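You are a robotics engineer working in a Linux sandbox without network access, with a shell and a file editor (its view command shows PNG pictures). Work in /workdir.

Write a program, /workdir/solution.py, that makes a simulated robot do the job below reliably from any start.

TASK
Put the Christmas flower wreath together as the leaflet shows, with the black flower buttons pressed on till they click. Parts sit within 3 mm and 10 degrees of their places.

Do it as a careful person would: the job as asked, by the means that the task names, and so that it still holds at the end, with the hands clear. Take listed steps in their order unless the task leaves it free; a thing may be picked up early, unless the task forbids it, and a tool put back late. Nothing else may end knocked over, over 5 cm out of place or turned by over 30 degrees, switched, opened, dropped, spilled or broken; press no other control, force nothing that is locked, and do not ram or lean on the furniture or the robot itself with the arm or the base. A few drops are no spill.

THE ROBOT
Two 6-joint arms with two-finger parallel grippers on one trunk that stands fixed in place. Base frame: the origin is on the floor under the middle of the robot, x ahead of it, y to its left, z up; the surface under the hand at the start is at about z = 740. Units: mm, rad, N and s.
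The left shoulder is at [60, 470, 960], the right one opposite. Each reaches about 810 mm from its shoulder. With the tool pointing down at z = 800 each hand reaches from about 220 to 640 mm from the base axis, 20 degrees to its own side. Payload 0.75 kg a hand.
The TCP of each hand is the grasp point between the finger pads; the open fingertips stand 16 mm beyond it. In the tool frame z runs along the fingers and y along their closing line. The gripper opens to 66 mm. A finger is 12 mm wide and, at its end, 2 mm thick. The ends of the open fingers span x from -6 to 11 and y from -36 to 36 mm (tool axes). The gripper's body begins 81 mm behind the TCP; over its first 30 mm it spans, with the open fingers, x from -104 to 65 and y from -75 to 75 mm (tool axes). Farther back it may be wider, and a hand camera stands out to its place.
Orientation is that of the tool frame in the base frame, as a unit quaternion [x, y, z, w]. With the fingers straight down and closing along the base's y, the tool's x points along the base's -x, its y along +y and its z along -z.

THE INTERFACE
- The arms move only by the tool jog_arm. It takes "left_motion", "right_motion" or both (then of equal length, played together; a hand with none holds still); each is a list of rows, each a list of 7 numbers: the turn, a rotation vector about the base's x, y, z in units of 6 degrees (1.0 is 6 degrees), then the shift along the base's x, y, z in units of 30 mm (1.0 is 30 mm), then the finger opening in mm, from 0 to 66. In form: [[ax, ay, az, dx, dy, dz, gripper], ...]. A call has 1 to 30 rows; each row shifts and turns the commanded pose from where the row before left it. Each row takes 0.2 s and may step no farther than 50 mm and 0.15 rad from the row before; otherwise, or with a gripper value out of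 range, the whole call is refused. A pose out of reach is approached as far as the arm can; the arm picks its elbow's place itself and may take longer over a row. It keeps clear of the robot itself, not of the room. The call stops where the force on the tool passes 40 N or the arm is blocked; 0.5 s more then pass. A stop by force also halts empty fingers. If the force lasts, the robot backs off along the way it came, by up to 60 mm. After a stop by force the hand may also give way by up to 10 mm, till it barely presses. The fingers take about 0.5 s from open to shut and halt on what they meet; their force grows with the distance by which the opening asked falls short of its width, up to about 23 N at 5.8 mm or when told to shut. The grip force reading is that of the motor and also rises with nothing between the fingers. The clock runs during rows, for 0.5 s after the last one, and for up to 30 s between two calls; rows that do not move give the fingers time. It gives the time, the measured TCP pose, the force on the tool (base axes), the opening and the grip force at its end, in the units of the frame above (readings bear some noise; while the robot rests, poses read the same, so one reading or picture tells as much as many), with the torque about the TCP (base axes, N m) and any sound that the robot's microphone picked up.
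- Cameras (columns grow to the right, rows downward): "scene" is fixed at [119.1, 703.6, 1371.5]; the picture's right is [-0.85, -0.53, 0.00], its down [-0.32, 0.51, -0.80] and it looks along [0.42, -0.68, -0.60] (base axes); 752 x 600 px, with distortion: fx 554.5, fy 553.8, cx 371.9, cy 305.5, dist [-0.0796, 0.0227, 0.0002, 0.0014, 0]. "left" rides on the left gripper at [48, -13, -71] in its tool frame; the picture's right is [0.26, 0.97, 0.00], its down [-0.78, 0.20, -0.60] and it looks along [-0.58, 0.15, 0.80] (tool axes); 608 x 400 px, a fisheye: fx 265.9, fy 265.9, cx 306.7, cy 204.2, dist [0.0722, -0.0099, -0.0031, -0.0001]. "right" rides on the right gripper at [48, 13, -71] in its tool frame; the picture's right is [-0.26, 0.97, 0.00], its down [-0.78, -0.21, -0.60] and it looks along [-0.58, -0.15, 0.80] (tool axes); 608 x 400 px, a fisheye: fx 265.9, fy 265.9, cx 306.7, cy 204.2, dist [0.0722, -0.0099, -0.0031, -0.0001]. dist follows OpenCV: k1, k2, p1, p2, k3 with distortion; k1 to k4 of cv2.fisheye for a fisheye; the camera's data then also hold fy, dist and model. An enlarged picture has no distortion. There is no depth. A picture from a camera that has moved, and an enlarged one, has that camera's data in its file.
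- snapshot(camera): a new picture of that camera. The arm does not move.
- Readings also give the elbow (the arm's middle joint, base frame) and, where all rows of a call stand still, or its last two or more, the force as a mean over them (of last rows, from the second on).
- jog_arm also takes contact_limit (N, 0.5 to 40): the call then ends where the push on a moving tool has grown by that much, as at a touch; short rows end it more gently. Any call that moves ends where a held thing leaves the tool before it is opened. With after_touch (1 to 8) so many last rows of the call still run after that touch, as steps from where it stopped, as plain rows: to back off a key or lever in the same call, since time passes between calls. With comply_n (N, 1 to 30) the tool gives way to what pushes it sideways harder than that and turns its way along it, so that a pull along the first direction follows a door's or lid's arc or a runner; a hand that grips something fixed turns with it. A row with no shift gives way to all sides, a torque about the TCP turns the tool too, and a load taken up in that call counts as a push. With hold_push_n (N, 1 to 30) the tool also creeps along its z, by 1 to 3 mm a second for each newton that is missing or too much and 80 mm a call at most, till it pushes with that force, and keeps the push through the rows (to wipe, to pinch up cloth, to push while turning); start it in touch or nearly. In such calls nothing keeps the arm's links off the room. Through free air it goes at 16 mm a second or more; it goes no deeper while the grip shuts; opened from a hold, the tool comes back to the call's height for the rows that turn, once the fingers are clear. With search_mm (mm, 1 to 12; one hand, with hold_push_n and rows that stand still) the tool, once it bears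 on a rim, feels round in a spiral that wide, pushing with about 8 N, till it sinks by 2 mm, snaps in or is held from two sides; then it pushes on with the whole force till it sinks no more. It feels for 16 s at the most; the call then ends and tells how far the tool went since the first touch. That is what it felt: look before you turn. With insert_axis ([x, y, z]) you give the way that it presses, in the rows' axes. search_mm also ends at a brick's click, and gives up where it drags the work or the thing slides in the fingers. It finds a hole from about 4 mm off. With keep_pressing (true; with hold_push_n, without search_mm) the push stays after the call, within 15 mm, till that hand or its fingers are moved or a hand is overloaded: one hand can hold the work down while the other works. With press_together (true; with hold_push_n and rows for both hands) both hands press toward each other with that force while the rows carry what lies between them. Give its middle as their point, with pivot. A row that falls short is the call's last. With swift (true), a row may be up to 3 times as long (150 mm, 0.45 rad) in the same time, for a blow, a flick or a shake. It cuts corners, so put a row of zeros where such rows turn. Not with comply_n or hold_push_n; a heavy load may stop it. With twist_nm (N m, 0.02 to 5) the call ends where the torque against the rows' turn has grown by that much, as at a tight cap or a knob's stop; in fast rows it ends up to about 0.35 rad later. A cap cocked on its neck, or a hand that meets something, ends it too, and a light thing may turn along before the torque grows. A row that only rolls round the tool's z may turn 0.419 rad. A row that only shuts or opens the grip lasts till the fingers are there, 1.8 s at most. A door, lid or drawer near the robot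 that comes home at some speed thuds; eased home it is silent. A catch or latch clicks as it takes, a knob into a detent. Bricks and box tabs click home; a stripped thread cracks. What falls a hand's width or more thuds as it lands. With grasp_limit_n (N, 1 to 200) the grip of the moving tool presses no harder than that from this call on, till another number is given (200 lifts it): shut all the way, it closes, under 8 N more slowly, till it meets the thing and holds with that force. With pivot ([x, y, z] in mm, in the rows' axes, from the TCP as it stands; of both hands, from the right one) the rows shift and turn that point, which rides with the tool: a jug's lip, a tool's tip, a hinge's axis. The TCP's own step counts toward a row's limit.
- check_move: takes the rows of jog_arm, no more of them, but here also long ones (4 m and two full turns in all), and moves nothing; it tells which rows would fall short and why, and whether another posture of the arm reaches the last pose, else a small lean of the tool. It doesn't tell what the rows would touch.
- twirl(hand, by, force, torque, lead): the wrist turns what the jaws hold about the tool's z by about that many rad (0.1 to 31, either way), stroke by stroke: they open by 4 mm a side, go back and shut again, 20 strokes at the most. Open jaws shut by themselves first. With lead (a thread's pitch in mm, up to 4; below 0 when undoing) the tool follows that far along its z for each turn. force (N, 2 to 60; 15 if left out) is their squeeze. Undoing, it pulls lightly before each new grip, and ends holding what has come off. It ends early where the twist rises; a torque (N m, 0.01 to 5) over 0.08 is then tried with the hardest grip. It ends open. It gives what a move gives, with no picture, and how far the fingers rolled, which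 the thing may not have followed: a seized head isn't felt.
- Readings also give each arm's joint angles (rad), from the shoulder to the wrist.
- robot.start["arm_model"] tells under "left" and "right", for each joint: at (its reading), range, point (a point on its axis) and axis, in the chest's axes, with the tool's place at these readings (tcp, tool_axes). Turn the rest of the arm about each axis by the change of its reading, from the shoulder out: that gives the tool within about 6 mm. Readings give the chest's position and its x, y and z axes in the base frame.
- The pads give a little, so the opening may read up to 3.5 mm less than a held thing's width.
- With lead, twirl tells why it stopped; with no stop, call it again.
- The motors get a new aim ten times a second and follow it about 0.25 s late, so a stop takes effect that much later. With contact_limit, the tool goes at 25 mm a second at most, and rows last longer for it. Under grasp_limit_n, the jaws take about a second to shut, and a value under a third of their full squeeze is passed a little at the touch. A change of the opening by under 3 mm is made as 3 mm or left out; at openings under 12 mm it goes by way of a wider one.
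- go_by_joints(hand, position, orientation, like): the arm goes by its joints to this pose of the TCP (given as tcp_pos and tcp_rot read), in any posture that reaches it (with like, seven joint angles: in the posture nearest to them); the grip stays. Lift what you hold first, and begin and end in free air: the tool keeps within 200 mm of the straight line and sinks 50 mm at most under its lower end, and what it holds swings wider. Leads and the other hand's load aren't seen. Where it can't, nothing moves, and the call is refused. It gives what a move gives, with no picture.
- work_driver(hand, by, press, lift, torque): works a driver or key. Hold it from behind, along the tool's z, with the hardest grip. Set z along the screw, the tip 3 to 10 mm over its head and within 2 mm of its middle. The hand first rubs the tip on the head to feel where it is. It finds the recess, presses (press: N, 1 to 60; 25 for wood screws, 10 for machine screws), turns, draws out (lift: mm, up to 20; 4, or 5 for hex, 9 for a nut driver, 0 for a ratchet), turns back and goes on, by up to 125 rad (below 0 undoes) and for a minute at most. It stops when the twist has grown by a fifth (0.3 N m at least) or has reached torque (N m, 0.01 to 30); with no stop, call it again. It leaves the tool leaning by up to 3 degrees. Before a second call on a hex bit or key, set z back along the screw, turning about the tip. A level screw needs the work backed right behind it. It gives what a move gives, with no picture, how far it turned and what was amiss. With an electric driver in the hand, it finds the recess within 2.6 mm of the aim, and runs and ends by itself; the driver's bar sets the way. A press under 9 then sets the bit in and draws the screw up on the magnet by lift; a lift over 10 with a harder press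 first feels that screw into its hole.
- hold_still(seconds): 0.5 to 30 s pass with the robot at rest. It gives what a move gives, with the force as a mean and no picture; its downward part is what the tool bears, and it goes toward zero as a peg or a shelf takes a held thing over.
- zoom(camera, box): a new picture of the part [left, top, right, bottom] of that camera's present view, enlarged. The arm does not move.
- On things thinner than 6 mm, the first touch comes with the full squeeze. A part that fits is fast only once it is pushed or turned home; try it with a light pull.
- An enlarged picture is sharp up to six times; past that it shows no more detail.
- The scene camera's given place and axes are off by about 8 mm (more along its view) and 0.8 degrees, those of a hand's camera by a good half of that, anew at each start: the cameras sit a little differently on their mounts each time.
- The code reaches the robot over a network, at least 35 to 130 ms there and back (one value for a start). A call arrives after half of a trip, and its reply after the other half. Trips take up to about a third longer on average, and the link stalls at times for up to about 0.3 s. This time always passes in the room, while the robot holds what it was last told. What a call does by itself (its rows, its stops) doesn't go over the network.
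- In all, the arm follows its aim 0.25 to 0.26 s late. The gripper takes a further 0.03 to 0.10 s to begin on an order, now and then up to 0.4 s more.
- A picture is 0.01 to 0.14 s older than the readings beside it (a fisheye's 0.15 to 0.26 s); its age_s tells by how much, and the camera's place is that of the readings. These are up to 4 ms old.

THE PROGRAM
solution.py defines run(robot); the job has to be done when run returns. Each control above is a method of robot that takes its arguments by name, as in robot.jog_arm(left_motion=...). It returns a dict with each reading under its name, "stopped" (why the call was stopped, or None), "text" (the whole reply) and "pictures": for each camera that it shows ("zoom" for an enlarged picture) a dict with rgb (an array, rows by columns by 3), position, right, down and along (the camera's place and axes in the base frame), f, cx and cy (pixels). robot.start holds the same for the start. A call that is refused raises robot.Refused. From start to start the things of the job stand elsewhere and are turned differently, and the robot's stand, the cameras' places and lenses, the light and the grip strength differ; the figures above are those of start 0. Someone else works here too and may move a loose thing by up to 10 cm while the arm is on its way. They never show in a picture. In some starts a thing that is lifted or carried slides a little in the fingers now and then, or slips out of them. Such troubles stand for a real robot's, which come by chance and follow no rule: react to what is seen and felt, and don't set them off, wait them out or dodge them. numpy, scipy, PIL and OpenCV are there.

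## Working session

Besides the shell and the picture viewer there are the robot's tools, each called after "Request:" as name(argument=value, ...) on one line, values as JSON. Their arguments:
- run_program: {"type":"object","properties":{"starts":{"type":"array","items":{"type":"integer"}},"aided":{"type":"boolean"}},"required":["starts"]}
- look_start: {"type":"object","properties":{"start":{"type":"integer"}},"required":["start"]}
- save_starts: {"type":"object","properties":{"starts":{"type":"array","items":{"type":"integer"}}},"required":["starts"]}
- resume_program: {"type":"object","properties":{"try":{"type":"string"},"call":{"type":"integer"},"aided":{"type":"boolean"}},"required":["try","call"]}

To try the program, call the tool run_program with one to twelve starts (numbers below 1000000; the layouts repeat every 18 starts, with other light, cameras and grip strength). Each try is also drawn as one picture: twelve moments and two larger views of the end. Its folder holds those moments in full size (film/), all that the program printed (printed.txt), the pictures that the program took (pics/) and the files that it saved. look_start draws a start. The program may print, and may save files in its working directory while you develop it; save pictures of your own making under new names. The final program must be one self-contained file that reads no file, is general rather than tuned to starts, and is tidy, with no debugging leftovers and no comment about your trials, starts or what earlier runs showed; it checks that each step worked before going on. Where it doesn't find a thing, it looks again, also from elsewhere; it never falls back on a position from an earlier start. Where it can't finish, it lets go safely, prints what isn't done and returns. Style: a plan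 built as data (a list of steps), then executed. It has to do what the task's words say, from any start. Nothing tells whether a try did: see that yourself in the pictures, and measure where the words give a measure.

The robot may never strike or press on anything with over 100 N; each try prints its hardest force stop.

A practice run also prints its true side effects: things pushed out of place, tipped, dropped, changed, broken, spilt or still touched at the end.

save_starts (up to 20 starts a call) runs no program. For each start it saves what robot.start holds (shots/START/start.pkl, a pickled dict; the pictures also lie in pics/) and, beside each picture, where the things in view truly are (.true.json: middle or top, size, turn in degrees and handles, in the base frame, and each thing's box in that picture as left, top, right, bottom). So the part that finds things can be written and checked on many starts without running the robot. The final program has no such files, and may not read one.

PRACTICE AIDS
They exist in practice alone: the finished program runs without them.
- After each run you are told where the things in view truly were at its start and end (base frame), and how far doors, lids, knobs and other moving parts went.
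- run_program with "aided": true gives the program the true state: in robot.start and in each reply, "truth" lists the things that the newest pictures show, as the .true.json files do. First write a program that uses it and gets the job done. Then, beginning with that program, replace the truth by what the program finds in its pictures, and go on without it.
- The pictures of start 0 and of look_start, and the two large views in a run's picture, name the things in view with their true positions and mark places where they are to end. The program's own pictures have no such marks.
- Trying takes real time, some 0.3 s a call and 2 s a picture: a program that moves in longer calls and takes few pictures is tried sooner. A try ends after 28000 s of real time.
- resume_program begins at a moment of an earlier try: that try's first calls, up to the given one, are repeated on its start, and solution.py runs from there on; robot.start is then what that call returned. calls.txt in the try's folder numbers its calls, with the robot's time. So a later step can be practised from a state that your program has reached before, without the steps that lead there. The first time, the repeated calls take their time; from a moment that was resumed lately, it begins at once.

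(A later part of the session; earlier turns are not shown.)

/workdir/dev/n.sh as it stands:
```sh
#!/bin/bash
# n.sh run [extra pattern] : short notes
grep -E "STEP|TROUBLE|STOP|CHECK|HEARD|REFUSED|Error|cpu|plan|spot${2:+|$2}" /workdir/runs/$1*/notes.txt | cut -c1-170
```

```bash
cd /workdir && ls && ls src dev && wc -l src/* && cat dev/build.sh && dev/n.sh 035_start0 'meet|gap|pitch|found' | tail -60
```

```text
__pycache__
dev
pics
runs
shots
solution.py
src
start0
dev:
ba.py
both.pkl
build.sh
buttons.pkl
e1.py
e2.py
e3.py
e4.py
e5.py
ed.py
fing.py
fitlib.py
fl.py
h_030_start108.pkl
h_030_start109.pkl
h_030_start110.pkl
h_030_start111.pkl
h_030_start112.pkl
h_030_start114.pkl
h_030_start115.pkl
h_030_start116.pkl
h_030_start117.pkl
h_030_start118.pkl
h_030_start120.pkl
h_030_start123.pkl
h_031_start120.pkl
h_f032_start104.pkl
h_f032_start108.pkl
h_f032_start111.pkl
h_f032_start115.pkl
h_f032_start117.pkl
h_f032_start120.pkl
h_f032_start131.pkl
h_f032_start137.pkl
h_f032_start139.pkl
h_f032_start140.pkl
h_f032_start142.pkl
h_f032_start143.pkl
h_f034_start0.pkl
h_f034_start4.pkl
h_f034_start9.pkl
harv2.py
harvest.py
kin.py
kp.py
n.sh
parts.py
plt.py
pp.py
ringm.py
rp.py
sheet.py
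solution_032.py
src_029
src_030
src_032
stage.sh
stands0.txt
t1.py
t10.py
t11.py
t12.py
t13.py
t14.py
t2.py
t3.py
t4.py
t5.py
t6.py
t7.py
t8.py
t9.py
tail.py
v1.py
v10.py
v11.py
v12.py
v13.py
v2.py
v3.py
v4.py
v5.py
v6.py
v7.py
v8.py
v9.py
x1.py
x2.py
x3.py
x4.py
x5.py
xlib.py
zz.py

src:
10_head.py
20_shapes.py
30_vision.py
40_find.py
50_arm.py
60_slide.py
70_job.py
   96 src/10_head.py
  264 src/20_shapes.py
  144 src/30_vision.py
  353 src/40_find.py
  308 src/50_arm.py
  104 src/60_slide.py
  794 src/70_job.py
 2063 total
#!/bin/bash
# build.sh [experiment]  -> solution.py with dev tail ; build.sh final -> clean
cd /workdir
if [ "$1" = final ]; then cat src/*.py | grep -v '#DEV' > solution.py; else cat src/*.py ${1:+dev/$1.py} dev/tail.py > solution.py; fi
python3 -m py_compile solution.py && wc -l solution.py
[24 243] found collar None [ 364.31 -315.59  753.05   -0.08   -0.09    6.53] 0.63
[24 243] found collar None [ 466.08 -405.27  756.82   -0.33   -0.18    6.55] 0.56
[24 243] found collar None [ 454.8  -305.4   753.21   -0.1     0.07    6.76] 0.60
[24 243] found candle None [ 543.62 -317.75  744.24   -0.76    0.06   -0.05] 0.62
[24 243] found candle None [ 536.9  -261.    743.86   -0.93   -0.18   -0.01] 0.64
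[27 246] found collar None [ 464.14 -398.07  755.37   -0.38    0.04    6.79] 0.60
[27 246] found collar None [ 452.02 -298.06  753.41   -0.02   -0.05    6.78] 0.69
[27 246] found candle None [ 554.34 -423.72  744.71   -0.08    0.25   -0.21] 0.66
[27 246] found candle None [ 547.34 -366.71  744.26   -0.37    0.12    0.09] 0.66
[27 246] found candle None [ 540.31 -309.17  745.69   -0.04   -0.2    -0.39] 0.66
[27 246] found candle None [ 532.59 -253.15  746.85   -0.31    0.23   -0.29] 0.69
[41 269] found leaf pair None [379.83 255.58 751.21   0.22   0.03   8.21] 0.65
[41 269] found leaf pair None [370.15 320.03 751.27   0.23  -0.2    7.88] 0.63
[41 269] found leaf pair None [389.49 191.99 752.75   0.17   0.04   8.36] 0.61
[41 269] found leaf pair None [371.45 496.98 742.    -0.48  -0.39  -0.34] 0.48
[41 269] found flower pink [541.86 345.05 751.35  -0.19   0.13  26.58] 0.67
[41 269] found button None [334.07 132.91 741.86  -0.07   0.02   0.33] 1.00
[41 269] found button None [466.41 332.74 740.58  -0.19  -0.15  -0.45] 1.00
[41 269] found button None [555.18 429.66 739.62   0.1   -0.2   -0.21] 0.99
[44 273] found flower pink [541.4  347.71 752.49  -0.02   0.13  26.54] 0.78
[44 273] found flower teal [474.45 272.2  753.09   0.16  -0.01   4.26] 0.79
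[44 273] found flower yellow [559.93 219.24 753.98  -0.24   0.15  29.36] 0.60
[44 273] found button None [554.48 432.91 739.8    0.2   -0.12  -0.68] 0.99
[44 273] found button None [464.48 336.89 744.48   0.08   0.06   0.13] 1.00
[47 278] found flower teal [473.39 272.27 755.39  -0.24   0.27   4.63] 0.75
[47 278] found flower pink [539.3  347.08 756.26   0.19  -0.89  25.98] 0.74
[47 278] found flower None [443.52 435.38 750.78 158.36  39.28 -17.07] 0.69
[47 278] found flower teal [473.43 271.9  754.86  -0.47   0.36   4.59] 0.74
[47 278] STEP flower None [443.52 435.38 750.78 158.36  39.28 -17.07]
[50 282] found flower None [443.19 437.47 755.98 159.88  19.79 -31.69] 0.68
[69 322] gap 44.60
[71 323] pitch None True
[75 334] found flower orange [18.01 14.74  5.92  0.79 -0.51 -1.22] 0.86
[75 334] found flower orange [18.   14.74  5.94  0.78 -0.5  -1.23] 0.86
[75 334] meet 110 [ 1.14 -0.29  0.82] [-0.33 -0.4   0.05] [-11.56 -16.9  104.44  -1.23  -0.13   1.62] 0.85
[77 337] meet 50 [-0.04 -0.24 -1.03] [-0.43  0.07  0.27] [ 1.99 -2.13 50.41 -0.73  0.59 -0.35] 0.86
[79 338] meet 22 [-0.51 -1.29 -1.97] [-0.57 -0.02 -0.04] [ 1.06 -0.75 22.22  0.01 -0.52  0.15] 0.84
[81 339] meet 0 [ 0.33 -1.11 -0.67] [-0.32 -0.12 -0.02] [ 0.35  1.71 -0.37  0.16  0.17  0.07] 0.82
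[82 341] gap 45.00
[96 366] spot (440-570j) 80.89
[110 386] found flower orange [ 440.49 -567.11  737.62   -0.85    0.53    6.7 ] 0.98
[110 386] found flower orange [ 440.49 -567.11  737.62   -0.88    0.5     6.7 ] 0.98
[113 390] found collar None [ 492.42 -417.52  753.6    -2.82    3.65    6.91] 0.45
[113 390] found collar None [ 347.52 -662.77  746.04  163.14   72.2     6.36] 0.83
[113 390] found collar None [ 492.65 -417.1   753.28   -2.5     3.6     7.01] 0.44
[113 390] STEP collar None [ 347.52 -662.77  746.04  163.14   72.2     6.36]
[116 394] found collar None [ 348.57 -664.22  746.94  154.29  -90.81 -101.11] 0.79
[129 420] gap 48.00
[131 421] pitch None True
[136 435] found collar None [-23.82   5.57   3.17   2.22  -1.38  -2.54] 0.64
[136 435] found collar None [-23.82   5.57   3.17   2.22  -1.38  -2.54] 0.64
[136 435] meet 110 [-1.01  1.7  -0.21] [ 0.59 -0.2  -0.06] [ 26.17  -0.17 107.94  -2.29   2.07   2.32] 0.63
[138 437] meet 50 [-1.03  0.14 -0.12] [ 0.16 -0.19  0.03] [ 0.73  0.19 47.16  0.2   0.37  0.13] 0.68
[140 439] meet 22 [-0.51  0.08 -2.1 ] [ 0.21  0.14 -0.23] [-1.25  2.17 21.67 -0.2   0.36  0.25] 0.69
[142 440] meet 0 [ 0.24  0.04 -1.55] [ 0.32 -0.34 -0.11] [ 0.52  0.33 -0.18 -0.21 -0.24 -0.47] 0.69
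[143 442] gap 47.70
[157 465] spot (440+590j) 84.10
[169 485] found collar None [440.68 589.26 738.91  -1.48   0.45  14.58] 0.86
[173 493] cpu 14.33
```

```bash
cd /workdir && cat src/10_head* src/20_shapes* src/30_vision*
```

```text
"""Puts the Christmas flower wreath together.

Everything is measured with the hand cameras, by fitting edge models of the ring and the parts.
The ring is slid and turned on the table so that each peg or cup comes within reach of the arm
that has its part. Units are mm and rad. A hand's frame lies between its fingertips, with z up
along the fingers, y along their closing line and x away from the camera.
"""
import copy
import re
from dataclasses import dataclass
from itertools import product
from typing import Callable

import cv2
import numpy as np
from numpy import pi, radians
from numpy.linalg import norm
from scipy import ndimage
from scipy.spatial.transform import Rotation

TABLE, BOARD, STAND = 740.0, 748.0, 756.0      # heights at which parts rest
UP = np.array([0.0, 0.0, 1.0])


class Trouble(Exception):
    """A step did not go as meant."""


# ---------------------------------------------------------------- poses

def rot(vector):
    return cv2.Rodrigues(np.array(vector, float))[0]


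def rotvec(matrix):
    return Rotation.from_matrix(matrix).as_rotvec()


def frame(axes, origin):
    T = np.eye(4)
    T[:3, :3], T[:3, 3] = axes, origin
    return T


def pose(x=0.0, y=0.0, z=0.0, yaw=0.0, pitch=0.0):
    return frame(rot(UP * yaw) @ rot([0, pitch, 0]), (x, y, z))


def inv(T):
    return frame(T[:3, :3].T, -T[:3, :3].T @ T[:3, 3])


def apply(T, points):
    return np.asarray(points) @ T[:3, :3].T + T[:3, 3]


def raised(T, height):
    return pose(z=height) @ T


def offset(T, origin):
    """Shift and turn, in base axes, that lead from the pose origin to T."""
    return np.r_[T[:3, 3] - origin[:3, 3], rotvec(T[:3, :3] @ origin[:3, :3].T)]


def moved(T, step):
    return frame(rot(step[3:]) @ T[:3, :3], T[:3, 3] + step[:3])


def lean(T):
    """The level rotation vector that takes the vertical to the z axis of T."""
    axis = np.cross(UP, T[:3, 2])
    return axis * np.arctan2(norm(axis), T[2, 2]) / (norm(axis) + 1e-12)


def heading(T):
    axes = rot(-lean(T)) @ T[:3, :3]
    return np.arctan2(axes[1, 0], axes[0, 0])


def upright(T):
    return pose(*T[:3, 3], heading(T))


def wrap(angle, period=2 * pi):
    return (angle + period / 2) % period - period / 2


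def unit(angle):
    return np.stack([np.cos(angle), np.sin(angle)], -1)


def apart(A, B):
    """Distance of two poses, seen from above."""
    return norm(A[:2, 3] - B[:2, 3])


# ---------------------------------------------------------------- edge models
# A model maps the camera's place, in the thing's frame, to rows of visible edge points:
# point, tangent, outward normal, colour step from outside to inside (zero: any), weight.

ANY = np.zeros(3)
BRIGHT = np.ones(3) / 3 ** 0.5
GREEN = np.array([-1, 1, 0]) / 2 ** 0.5
RED = -GREEN
WAX = np.array([0.45, -0.89, 0])


def edges(points, tangent, normal, shade, weight=1.0):
    columns = [np.broadcast_to(c, (len(points), 3)) for c in (points, tangent, normal, shade)]
    return np.column_stack(columns + [np.broadcast_to(weight, len(points))])


def line(a, b, normal, shade, count, weight=1.0):
    along = np.subtract(b, a)
    points = a + (np.arange(count)[:, None] + 0.5) / count * along
    return edges(points, along / norm(along), normal, shade, weight)


def circle(radius, count, centre=(0, 0)):
    """A flat curve, as rows of x, y and normal; a negative radius makes a hole."""
    u = unit((np.arange(count) + 0.5) * 2 * pi / count)
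    return np.c_[centre + abs(radius) * u, np.sign(radius) * u]


def polyline(corners, count):
    corners = np.array(corners, float)
    steps = np.diff(corners, axis=0)
    length = np.r_[0, np.cumsum(norm(steps, axis=1))]
    s = (np.arange(count) + 0.5) * length[-1] / count
    t = steps[np.searchsorted(length, s) - 1]
    return np.c_[np.interp(s, length, corners[:, 0]), np.interp(s, length, corners[:, 1]),
                 t[:, ::-1] * [1, -1] / norm(t, axis=1)[:, None]]


def stroke(a, b, width, count):
    middle = polyline([a, b], count)
    return np.vstack([np.c_[middle[:, :2] + s * middle[:, 2:] * width / 2, s * middle[:, 2:]]
                      for s in (1, -1)])


def repeated(times, *curves, mirror=True):
    c = np.vstack(curves)
    if mirror:
        c = np.r_[c, c * [1, -1, 1, -1]]
    turns = [rot(UP * 2 * pi * i / times)[:2, :2].T for i in range(times)]
    return np.vstack([np.c_[c[:, :2] @ R, c[:, 2:] @ R] for R in turns])


def rim(curve, z, shade, weight=1.0):
    zero = np.zeros(len(curve))
    return edges(np.c_[curve[:, :2], zero + z], np.c_[-curve[:, 3], curve[:, 2], zero],
                 np.c_[curve[:, 2:], zero], shade, weight)


def facing(curve, eye):
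    """Cosine between the wall under a curve and the line of sight."""
    to_eye = eye[:2] - curve[:, :2]
    return (to_eye * curve[:, 2:]).sum(1) / np.sqrt((to_eye ** 2).sum(1) + eye[2] ** 2)


def plate(curve, bottom, top, eye, shade=BRIGHT):
    f = facing(curve, eye)
    return np.r_[rim(curve, top, np.where(f[:, None] > 0.05, shade, ANY),
                     np.where(abs(f - 0.03) < 0.06, 0.3, 1.0)),
                 rim(curve, bottom, ANY, (f > 0.2) * 0.3)]


def flanks(centre, radius, bottom, top, eye, shade, count, weight=1.0):
    """The two outlines of an upright cylinder."""
    to_eye = eye[:2] - centre
    half = np.arccos(min(radius / (norm(to_eye) + 1e-9), 1))
    weight *= norm(to_eye) > radius + 0.12 * eye[2]
    return np.vstack([line(np.r_[centre + radius * u, bottom], np.r_[centre + radius * u, top],
                           np.r_[u, 0], shade, count, weight)
                      for u in unit(np.arctan2(to_eye[1], to_eye[0]) + np.array([half, -half]))])


def behind(rows, eye, posts):
    """The rows that the upright cylinders (x, y, radius, top) do not hide."""
    posts = np.reshape(posts, (-1, 4))
    ray = ((eye[:2] - rows[:, :2]) @ (1, 1j))[:, None]
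    start = (rows[:, :2] @ (1, 1j))[:, None] - posts[:, :2] @ (1, 1j)
    end = (posts[:, 3] - rows[:, 2:3]) / (eye[2] - rows[:, 2:3])
    t = np.clip(-(start * ray.conj()).real / (abs(ray) ** 2 + 1e-9), 0, np.maximum(end, 0))
    return rows[((end < 1e-3) | (abs(start + t * ray) > posts[:, 2])).all(1)]


def lathe(profile):
    u = unit(np.arange(48) * pi / 24)
    return np.vstack([np.c_[r * u, np.full(48, z)] for r, z in profile])


def silhouette(body, eye, shade, count):
    """The outline of a convex body, given as points."""
    middle = body.mean(0)
    ahead = (middle - eye) / norm(middle - eye)
    right = np.cross(ahead, [0.6, 0.8, 0])
    rays = body - eye
    uv = rays @ np.c_[right, np.cross(ahead, right)] / (rays @ ahead)[:, None]
    hull = cv2.convexHull(np.float32(uv * 1e3), returnPoints=False).ravel()
    hull = np.r_[hull, hull[0]]
    length = np.r_[0, np.cumsum(norm(np.diff(uv[hull], axis=0), axis=1))]
    s = (np.arange(count) + 0.5) * length[-1] / count
    points = np.stack([np.interp(s, length, c) for c in body[hull].T], 1)
    tangent = np.diff(body[hull], axis=0)[np.searchsorted(length, s) - 1]
    normal = np.cross(tangent, points - eye)
    normal *= (np.sign((normal * (points - middle)).sum(1)) / norm(normal, axis=1))[:, None]
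    return edges(points, tangent / norm(tangent, axis=1)[:, None], normal, shade)


LEAF_OUTLINE = repeated(2, polyline(
    [(38.5, 0), (37.4, 2.44), (35, 5.15), (31.2, 8.37), (27.1, 10.76), (23, 12.39), (18.4, 13),
     (14.7, 12.66), (10.5, 11.23), (8, 9.6)], 24))
LEAF_VEINS = np.r_[
    repeated(2, *[stroke((x + 1.5, 1.6), (x + 6, 6.5), 0.55, 3) for x in (12, 18, 24)]),
    repeated(2, stroke((13, 0), (35, 0), 0.85, 10), mirror=False)]
LEAF_SLOT = repeated(2, polyline([(0, 3.38), (6.4, 3.38)], 5), polyline([(6.95, 2.9), (6.95, 0)], 3))

PETAL = np.linspace(0, 1.52, 20)
FLOWER_OUTLINE = repeated(5, polyline((14.6, 0) + unit(PETAL) * (10.4, 9.5), 11))
FLOWER_STROKES = np.r_[
    repeated(5, stroke(9.3 * unit(radians(16)), 15.5 * unit(radians(16)), 1.36, 3)),
    repeated(5, stroke((9.3, 0), (19, 0), 1.36, 5), [(8.3, 0, -1, 0), (19.8, 0, 1, 0)], mirror=False)]

BERRY = 20.62 * unit(pi / 6)
COLLAR_OUTLINE = repeated(
    6, polyline([(29.5, 0), (28.7, 1.82), (26.3, 3.44), (24.3, 6.81)], 7),
    polyline([(24.1, 6.81), (21.9, 5.4)], 2),
    polyline(BERRY + 3.87 * unit(radians(np.linspace(-40, 30, 6))), 3))
COLLAR_BERRIES = repeated(6, circle(3.21, 14, BERRY), mirror=False)
COLLAR_VEINS = repeated(6, stroke((19, 0), (28, 0), 0.7, 5), mirror=False)

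BUTTON_PROFILE = np.array([(3.2, 1.3), (4.5, 0), (8, 0), (8, 9.6), (7.2, 12.2), (4.1, 14.2), (0.3, 14.7)])
BUTTON_BODY = lathe(BUTTON_PROFILE)
CANDLE_RADIUS, CANDLE_TOP = 10.4, 70.5
CANDLE_PROFILE = np.array([(CANDLE_RADIUS, 0), (CANDLE_RADIUS, CANDLE_TOP), (8.2, 72.3), (2, 72.3)])
FLAME_BODY = lathe([(2, 73), (4.05, 78.2), (3.15, 85.3), (0.55, 92.9)])


def leaf_edges(eye):
    if eye[2] < 0:
        hub = circle(10.5, 40)
        return np.r_[plate(LEAF_OUTLINE, 4.5, 0, eye), plate(hub[abs(hub[:, 0]) < 6], 8, 0, eye),
                     rim(LEAF_SLOT, 0, BRIGHT)]
    blade = np.r_[plate(LEAF_OUTLINE, 0, 4.5, eye), rim(LEAF_VEINS, 4.5, BRIGHT, 0.6)]
    return np.r_[behind(blade, eye, [(0, 0, 11, 8)]), rim(LEAF_SLOT, 8, BRIGHT),
                 rim(circle(10.5, 40), 8, ANY, 0.5)]


def flower_edges(eye):
    if eye[2] < 0:
        return np.r_[plate(FLOWER_OUTLINE, 8, 3.5, eye), rim(circle(11, 40), 0, ANY, 0.7),
                     rim(circle(-4.15, 20), 0, BRIGHT)]
    return np.r_[plate(FLOWER_OUTLINE, 3.5, 8, eye), rim(FLOWER_STROKES, 8, BRIGHT, 0.7),
                 rim(circle(-4.15, 20), 8, ANY)]


def collar_edges(eye):
    if eye[2] < 0:
        return np.r_[plate(COLLAR_OUTLINE, 6.5, 2, eye), rim(circle(17.3, 48), 0, GREEN)]
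    holly = np.r_[plate(COLLAR_OUTLINE, 2, 6.5, eye, GREEN), rim(COLLAR_BERRIES, 6.5, RED),
                  rim(COLLAR_VEINS, 6.5, BRIGHT, 0.7)]
    hub = np.r_[circle(17.3, 48), circle(-14.8, 48)]
    return np.r_[behind(holly, eye, [(0, 0, 17.8, 10)]),
                 rim(hub, 10, BRIGHT, (facing(hub, eye) > 0.08) * 0.5)]


def creases(profile, eye):
    """The circles at the corners of a turned body's profile, but for the last, where they show."""
    rows, before = [], False
    for (r, z), (dr, dz) in zip(profile, np.diff(profile, axis=0)):
        curve = circle(r, 32)
        sight = eye - np.c_[curve[:, :2], np.full(len(curve), z)]
        after = (dz * (sight[:, :2] * curve[:, 2:]).sum(1) - dr * sight[:, 2]) > 0.1 * np.hypot(dr, dz) * norm(eye)
        rows.append(rim(curve, z, ANY, after | before))
        before = after
    return np.vstack(rows)


def button_outline(eye):
    return silhouette(BUTTON_BODY, eye, -BRIGHT, 60)


def button_edges(eye):
    return np.r_[button_outline(eye), creases(BUTTON_PROFILE[0 if eye[2] < 0 else 2:6], eye)]


def whole_candle_edges(eye, shade=ANY):
    flame = silhouette(FLAME_BODY, eye, ANY, 30)
    return np.r_[flanks(np.zeros(2), CANDLE_RADIUS, 1, CANDLE_TOP - 2, eye, shade, 36), flame[flame[:, 2] > 75],
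                 behind(creases(CANDLE_PROFILE, eye), eye, [(0, 0, 4.8, 88)])]


def candle_edges(eye):
    """A candle with its foot hidden in a holder or a cup."""
    rows = whole_candle_edges(eye, WAX)
    return rows[rows[:, 2] > 20]


RING_TOP, RING_OUTER, RING_INNER, RING_MIDDLE = TABLE + 14, 122.4, 72.3, 97.5
PEGS = RING_MIDDLE * unit(radians([0, 90, 180, 270]))
CUPS = RING_MIDDLE * unit(radians([45, 135, 225, 315]))
PEG_HEIGHT, CUP_HEIGHT = 24.4, 16.0
BOW = np.array([(x, y, z) for x in (118, 147) for y in (-31, 31) for z in (-14, 0)])


def band_edges(eye):
    curve = np.r_[circle(RING_OUTER, 240), circle(-RING_INNER, 150)]
    f = facing(curve, eye)
    return np.r_[rim(curve, 0, np.where(f[:, None] > 0, GREEN, -BRIGHT), abs(f - 0.04) > 0.06),
                 rim(curve, TABLE - RING_TOP, -BRIGHT, (f > 0.1) * 0.3)]


def cup_edges(eye):
    rows = []
    for cup in CUPS:
        wall, bore = circle(13.3, 40, cup), circle(-11, 32, cup)
        rows += [rim(wall, CUP_HEIGHT, np.where(facing(wall, eye)[:, None] > -0.6, BRIGHT, ANY)),
                 rim(bore, CUP_HEIGHT - 1, BRIGHT, (facing(bore, eye) > -0.5) * 0.5)]
    return np.vstack(rows)


def peg_edges(peg, eye):
    tip = circle(2.95, 12, peg)
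    return np.r_[flanks(peg, 2.95, 9, PEG_HEIGHT - 4, eye, RED, 6),
                 rim(tip, PEG_HEIGHT - 2, BRIGHT, facing(tip, eye) > -0.45)]


def finger_point(gap, side, far, outer, height):
    """A point on one of the four long edges of a finger."""
    x = 4.9 + 0.375 * height if far else -4.9 - 0.185 * height
    y = gap / 2 + (1.9 + 0.45 * height if outer else 0.103 * height - 0.17)
    return np.array([x, side * y, height])


def finger_edges(gap, eye):
    rows = []
    for side in (1, -1):
        def at(far, outer, height):
            return finger_point(gap, side, far, outer, height)
        inside_seen = float(gap / 2 - side * eye[1] > 4)
        rows += [line(at(0, 1, 1), at(0, 1, 22), (-1, side, -0.5), -BRIGHT, 20),
                 line(at(1, 0, 1), at(1, 0, 55), (1, 0, 0), -BRIGHT, 30, inside_seen),
                 line(at(0, 0, 0) + (1, 0, 0), at(1, 0, 0) - (1, 0, 0), -UP, -BRIGHT, 12, inside_seen),
                 line(at(0, 0, 0), at(0, 1, 0), -UP, -BRIGHT, 2, 0.5)]
    return np.vstack(rows)


def finger_bodies(gap):
    """Convex pieces of the fingers, as points: the wedge, its knuckle and its base."""
    bodies = []
    for side in (1, -1):
        bodies.append([finger_point(gap, side, far, outer, h)
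                       for far in (0, 1) for outer in (0, 1) for h in np.linspace(0, 70, 15)])
        across = side * (gap / 2 + np.linspace(6.9, 27, 4))
        bodies.append([(x, y, z) for x, z in circle(10.4, 16, (-12.7, 65.4))[:, :2] for y in across])
        bodies.append([(x, y * 1.04, z) for x in (-12.7, 0, 26.6) for y in across for z in (70, 85)])
    return [np.array(body) for body in bodies]


# ---------------------------------------------------------------- pictures and fitting

def sample(image, uv):
    return cv2.remap(image, np.ascontiguousarray(uv, np.float32), None, cv2.INTER_LINEAR,
                     borderMode=cv2.BORDER_REPLICATE)


class View:
    """A picture with its camera's pose T and a mask of the pixels that show the room."""

    def __init__(self, picture, T):
        self.rgb = np.asarray(picture["rgb"])
        self.f, self.centre = picture["f"], np.array([picture["cx"], picture["cy"]])
        self.fisheye = np.array(picture["dist"]) if picture.get("model") == "fisheye" else None
        self.T = T
        self.mask = np.ones(self.rgb.shape[:2], np.uint8)
        if self.fisheye is not None:
            rows, columns = np.indices(self.mask.shape)
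            self.mask[np.hypot(columns - self.centre[0], rows - self.centre[1]) > 300] = 0
        self.slopes = {}

    def project(self, points):
        c = (points - self.T[:3, 3]) @ self.T[:3, :3]
        if self.fisheye is None:
            return self.centre + self.f * c[..., :2] / np.maximum(c[..., 2:], 0.5)
        r = np.hypot(c[..., 0], c[..., 1]) + 1e-9
        angle = np.arctan2(r, c[..., 2])
        bent = angle * np.polyval(np.r_[self.fisheye[::-1], 1], np.minimum(angle, 1.4) ** 2)
        return self.centre + c[..., :2] * (self.f * bent / r)[..., None]

    def shows(self, uv):
        height, width = self.mask.shape
        u, v = np.round(uv[..., 0]).astype(int), np.round(uv[..., 1]).astype(int)
        inside = (u > 2) & (u < width - 3) & (v > 2) & (v < height - 3)
        return inside & (self.mask[v * inside, u * inside] > 0)

    def without(self, bodies, T):
        """The same view with convex bodies at the pose T masked out."""
        view = copy.copy(self)
        view.mask = self.mask.copy()
        for body in bodies:
            hull = cv2.convexHull(np.int32(self.project(apply(T, body))))
            cv2.fillConvexPoly(view.mask, hull, 0)
            cv2.polylines(view.mask, [hull], True, 0, 7)
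        return view

    def gradient(self, blur):
        if blur not in self.slopes:
            image = cv2.GaussianBlur(np.float32(self.rgb), (0, 0), blur)
            self.slopes[blur] = [cv2.Sobel(image, -1, dx, 1 - dx, scale=blur * 0.31) for dx in (1, 0)]
        return self.slopes[blur]

    def from_above(self, points):
        """Colours and visibility of a grid of points."""
        uv = self.project(points)
        return np.float32(sample(self.rgb, uv)), self.shows(uv)

    def colour(self, points):
        colours, seen = self.from_above(points[None])
        return np.median(colours[seen], 0) if seen.sum() > 2 else np.full(3, np.nan)


def grid(centre, half, z, step):
    ticks = np.arange(-half, half + step / 2, step)
    x, y = np.meshgrid(centre[0] + ticks, centre[1] + ticks)
    return np.dstack([x, y, np.full_like(x, z)])


def match(view, model, T, slack):
    """Seeks each model edge along its normal, about slack mm to either side.

    Gives for each point: where it is, the offset found and its change with the point's place
    (both in units of the slack), the confidence in that edge, and the model's weight.
    """
    rows = model(apply(inv(T), view.T[:3, 3]))
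    rows = rows[(rows[:, 12] > 0) & view.shows(view.project(apply(T, rows[:, :3])))]
    if len(rows) < 3:
        return np.zeros((0, 9))
    points, shade = apply(T, rows[:, :3]), rows[:, 9:12]
    uv = view.project(points)
    change = np.stack([(view.project(points + 0.05 * e) - uv) / 0.05 for e in np.eye(3)], 2)
    tangent, outward = (np.einsum("nij,nj->ni", change, rows[:, k:k + 3] @ T[:3, :3].T) for k in (3, 6))
    tangent /= norm(tangent, axis=1)[:, None] + 1e-9
    normal = tangent[:, ::-1] * [1, -1]
    normal *= np.sign((outward * normal).sum(1))[:, None]

    width = max(slack * view.f / np.median(norm(points - view.T[:3, 3], axis=1)), 1.0)
    blur = 0.8 if width < 2.5 and view.f < 500 else 1.5 if width < 8 else 3.0
    reach = np.ceil(4.4 * width / blur) + 1
    steps = np.arange(-reach, reach + 1) * blur / 2
    probes = uv[:, None] + normal[:, None] * steps[:, None]
    gx, gy = (sample(g, probes) for g in view.gradient(blur))

    def contrast(direction):
        g = gx * direction[:, None, :1] + gy * direction[:, None, 1:]
        return np.where(shade.any(1)[:, None], -(g * shade[:, None]).sum(2), norm(g, axis=2))

    across = contrast(normal)
    strength = np.maximum(across - 1.2 * abs(contrast(tangent)), 0)[:, 1:-1]
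    strength *= (across[:, 1:-1] >= across[:, :-2]) & (across[:, 1:-1] > across[:, 2:])
    strength *= view.shows(probes[:, 1:-1])
    best = (strength / (strength + 15) * np.exp(-0.3 * (steps[1:-1] / width) ** 2)).argmax(1)
    each = np.arange(len(rows))
    a, b, c = (across[each, best + k] for k in range(3))
    found = steps[best + 1] + blur / 2 * np.clip((a - c) / 2 / np.minimum(a - 2 * b + c, -1e-6), -0.5, 0.5)
    confidence = strength[each, best] ** 2 / (strength[each, best] ** 2 + 8 ** 2)
    return np.c_[points, found / width, np.einsum("ni,nij->nj", normal, change) / width,
                 confidence, rows[:, 12]]


@dataclass
class Fit:
    T: np.ndarray
    quality: float = 0.0    # share of the visible model edges that were found
    support: float = 0.0    # their number
    doubt: tuple = (np.inf,) * 6


def best(fits):
    return max(fits, key=lambda found: found.quality)


FINE, SHARP = (1.2, 0.7, 0.4, 0.3, 0.3), (0.2, 0.15, 0.15)      # slacks in mm, round by round


def fit(model, guess, view, slacks, prior):
    """Fits a model's pose; prior holds how far each shift and turn may be off the guess."""
    T, stiffness = guess, np.diag(1 / np.square(prior, dtype=float))
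    for slack in slacks:
        m = match(view, model, T, slack)
        if not len(m):
            return Fit(T)
        J = np.c_[m[:, 4:7], np.cross(m[:, :3] - T[:3, 3], m[:, 4:7])]
        error, trust = m[:, 3], m[:, 7] * m[:, 8]
        pull, step = stiffness @ offset(T, guess), np.zeros(6)
        for scale in (1.5, 1, 0.7, 0.5, 0.5):
            weight = trust / (1 + ((error - J @ step) / scale) ** 2) ** 2
            information = J.T @ (J * weight[:, None]) + stiffness
            step = np.linalg.solve(information, J.T @ (weight * error) - pull)
        T = moved(T, step)
    support = trust[abs(error - J @ step) < 1].sum()
    return Fit(T, support / m[:, 8].sum(), support, np.sqrt(np.diag(np.linalg.inv(information))))
```

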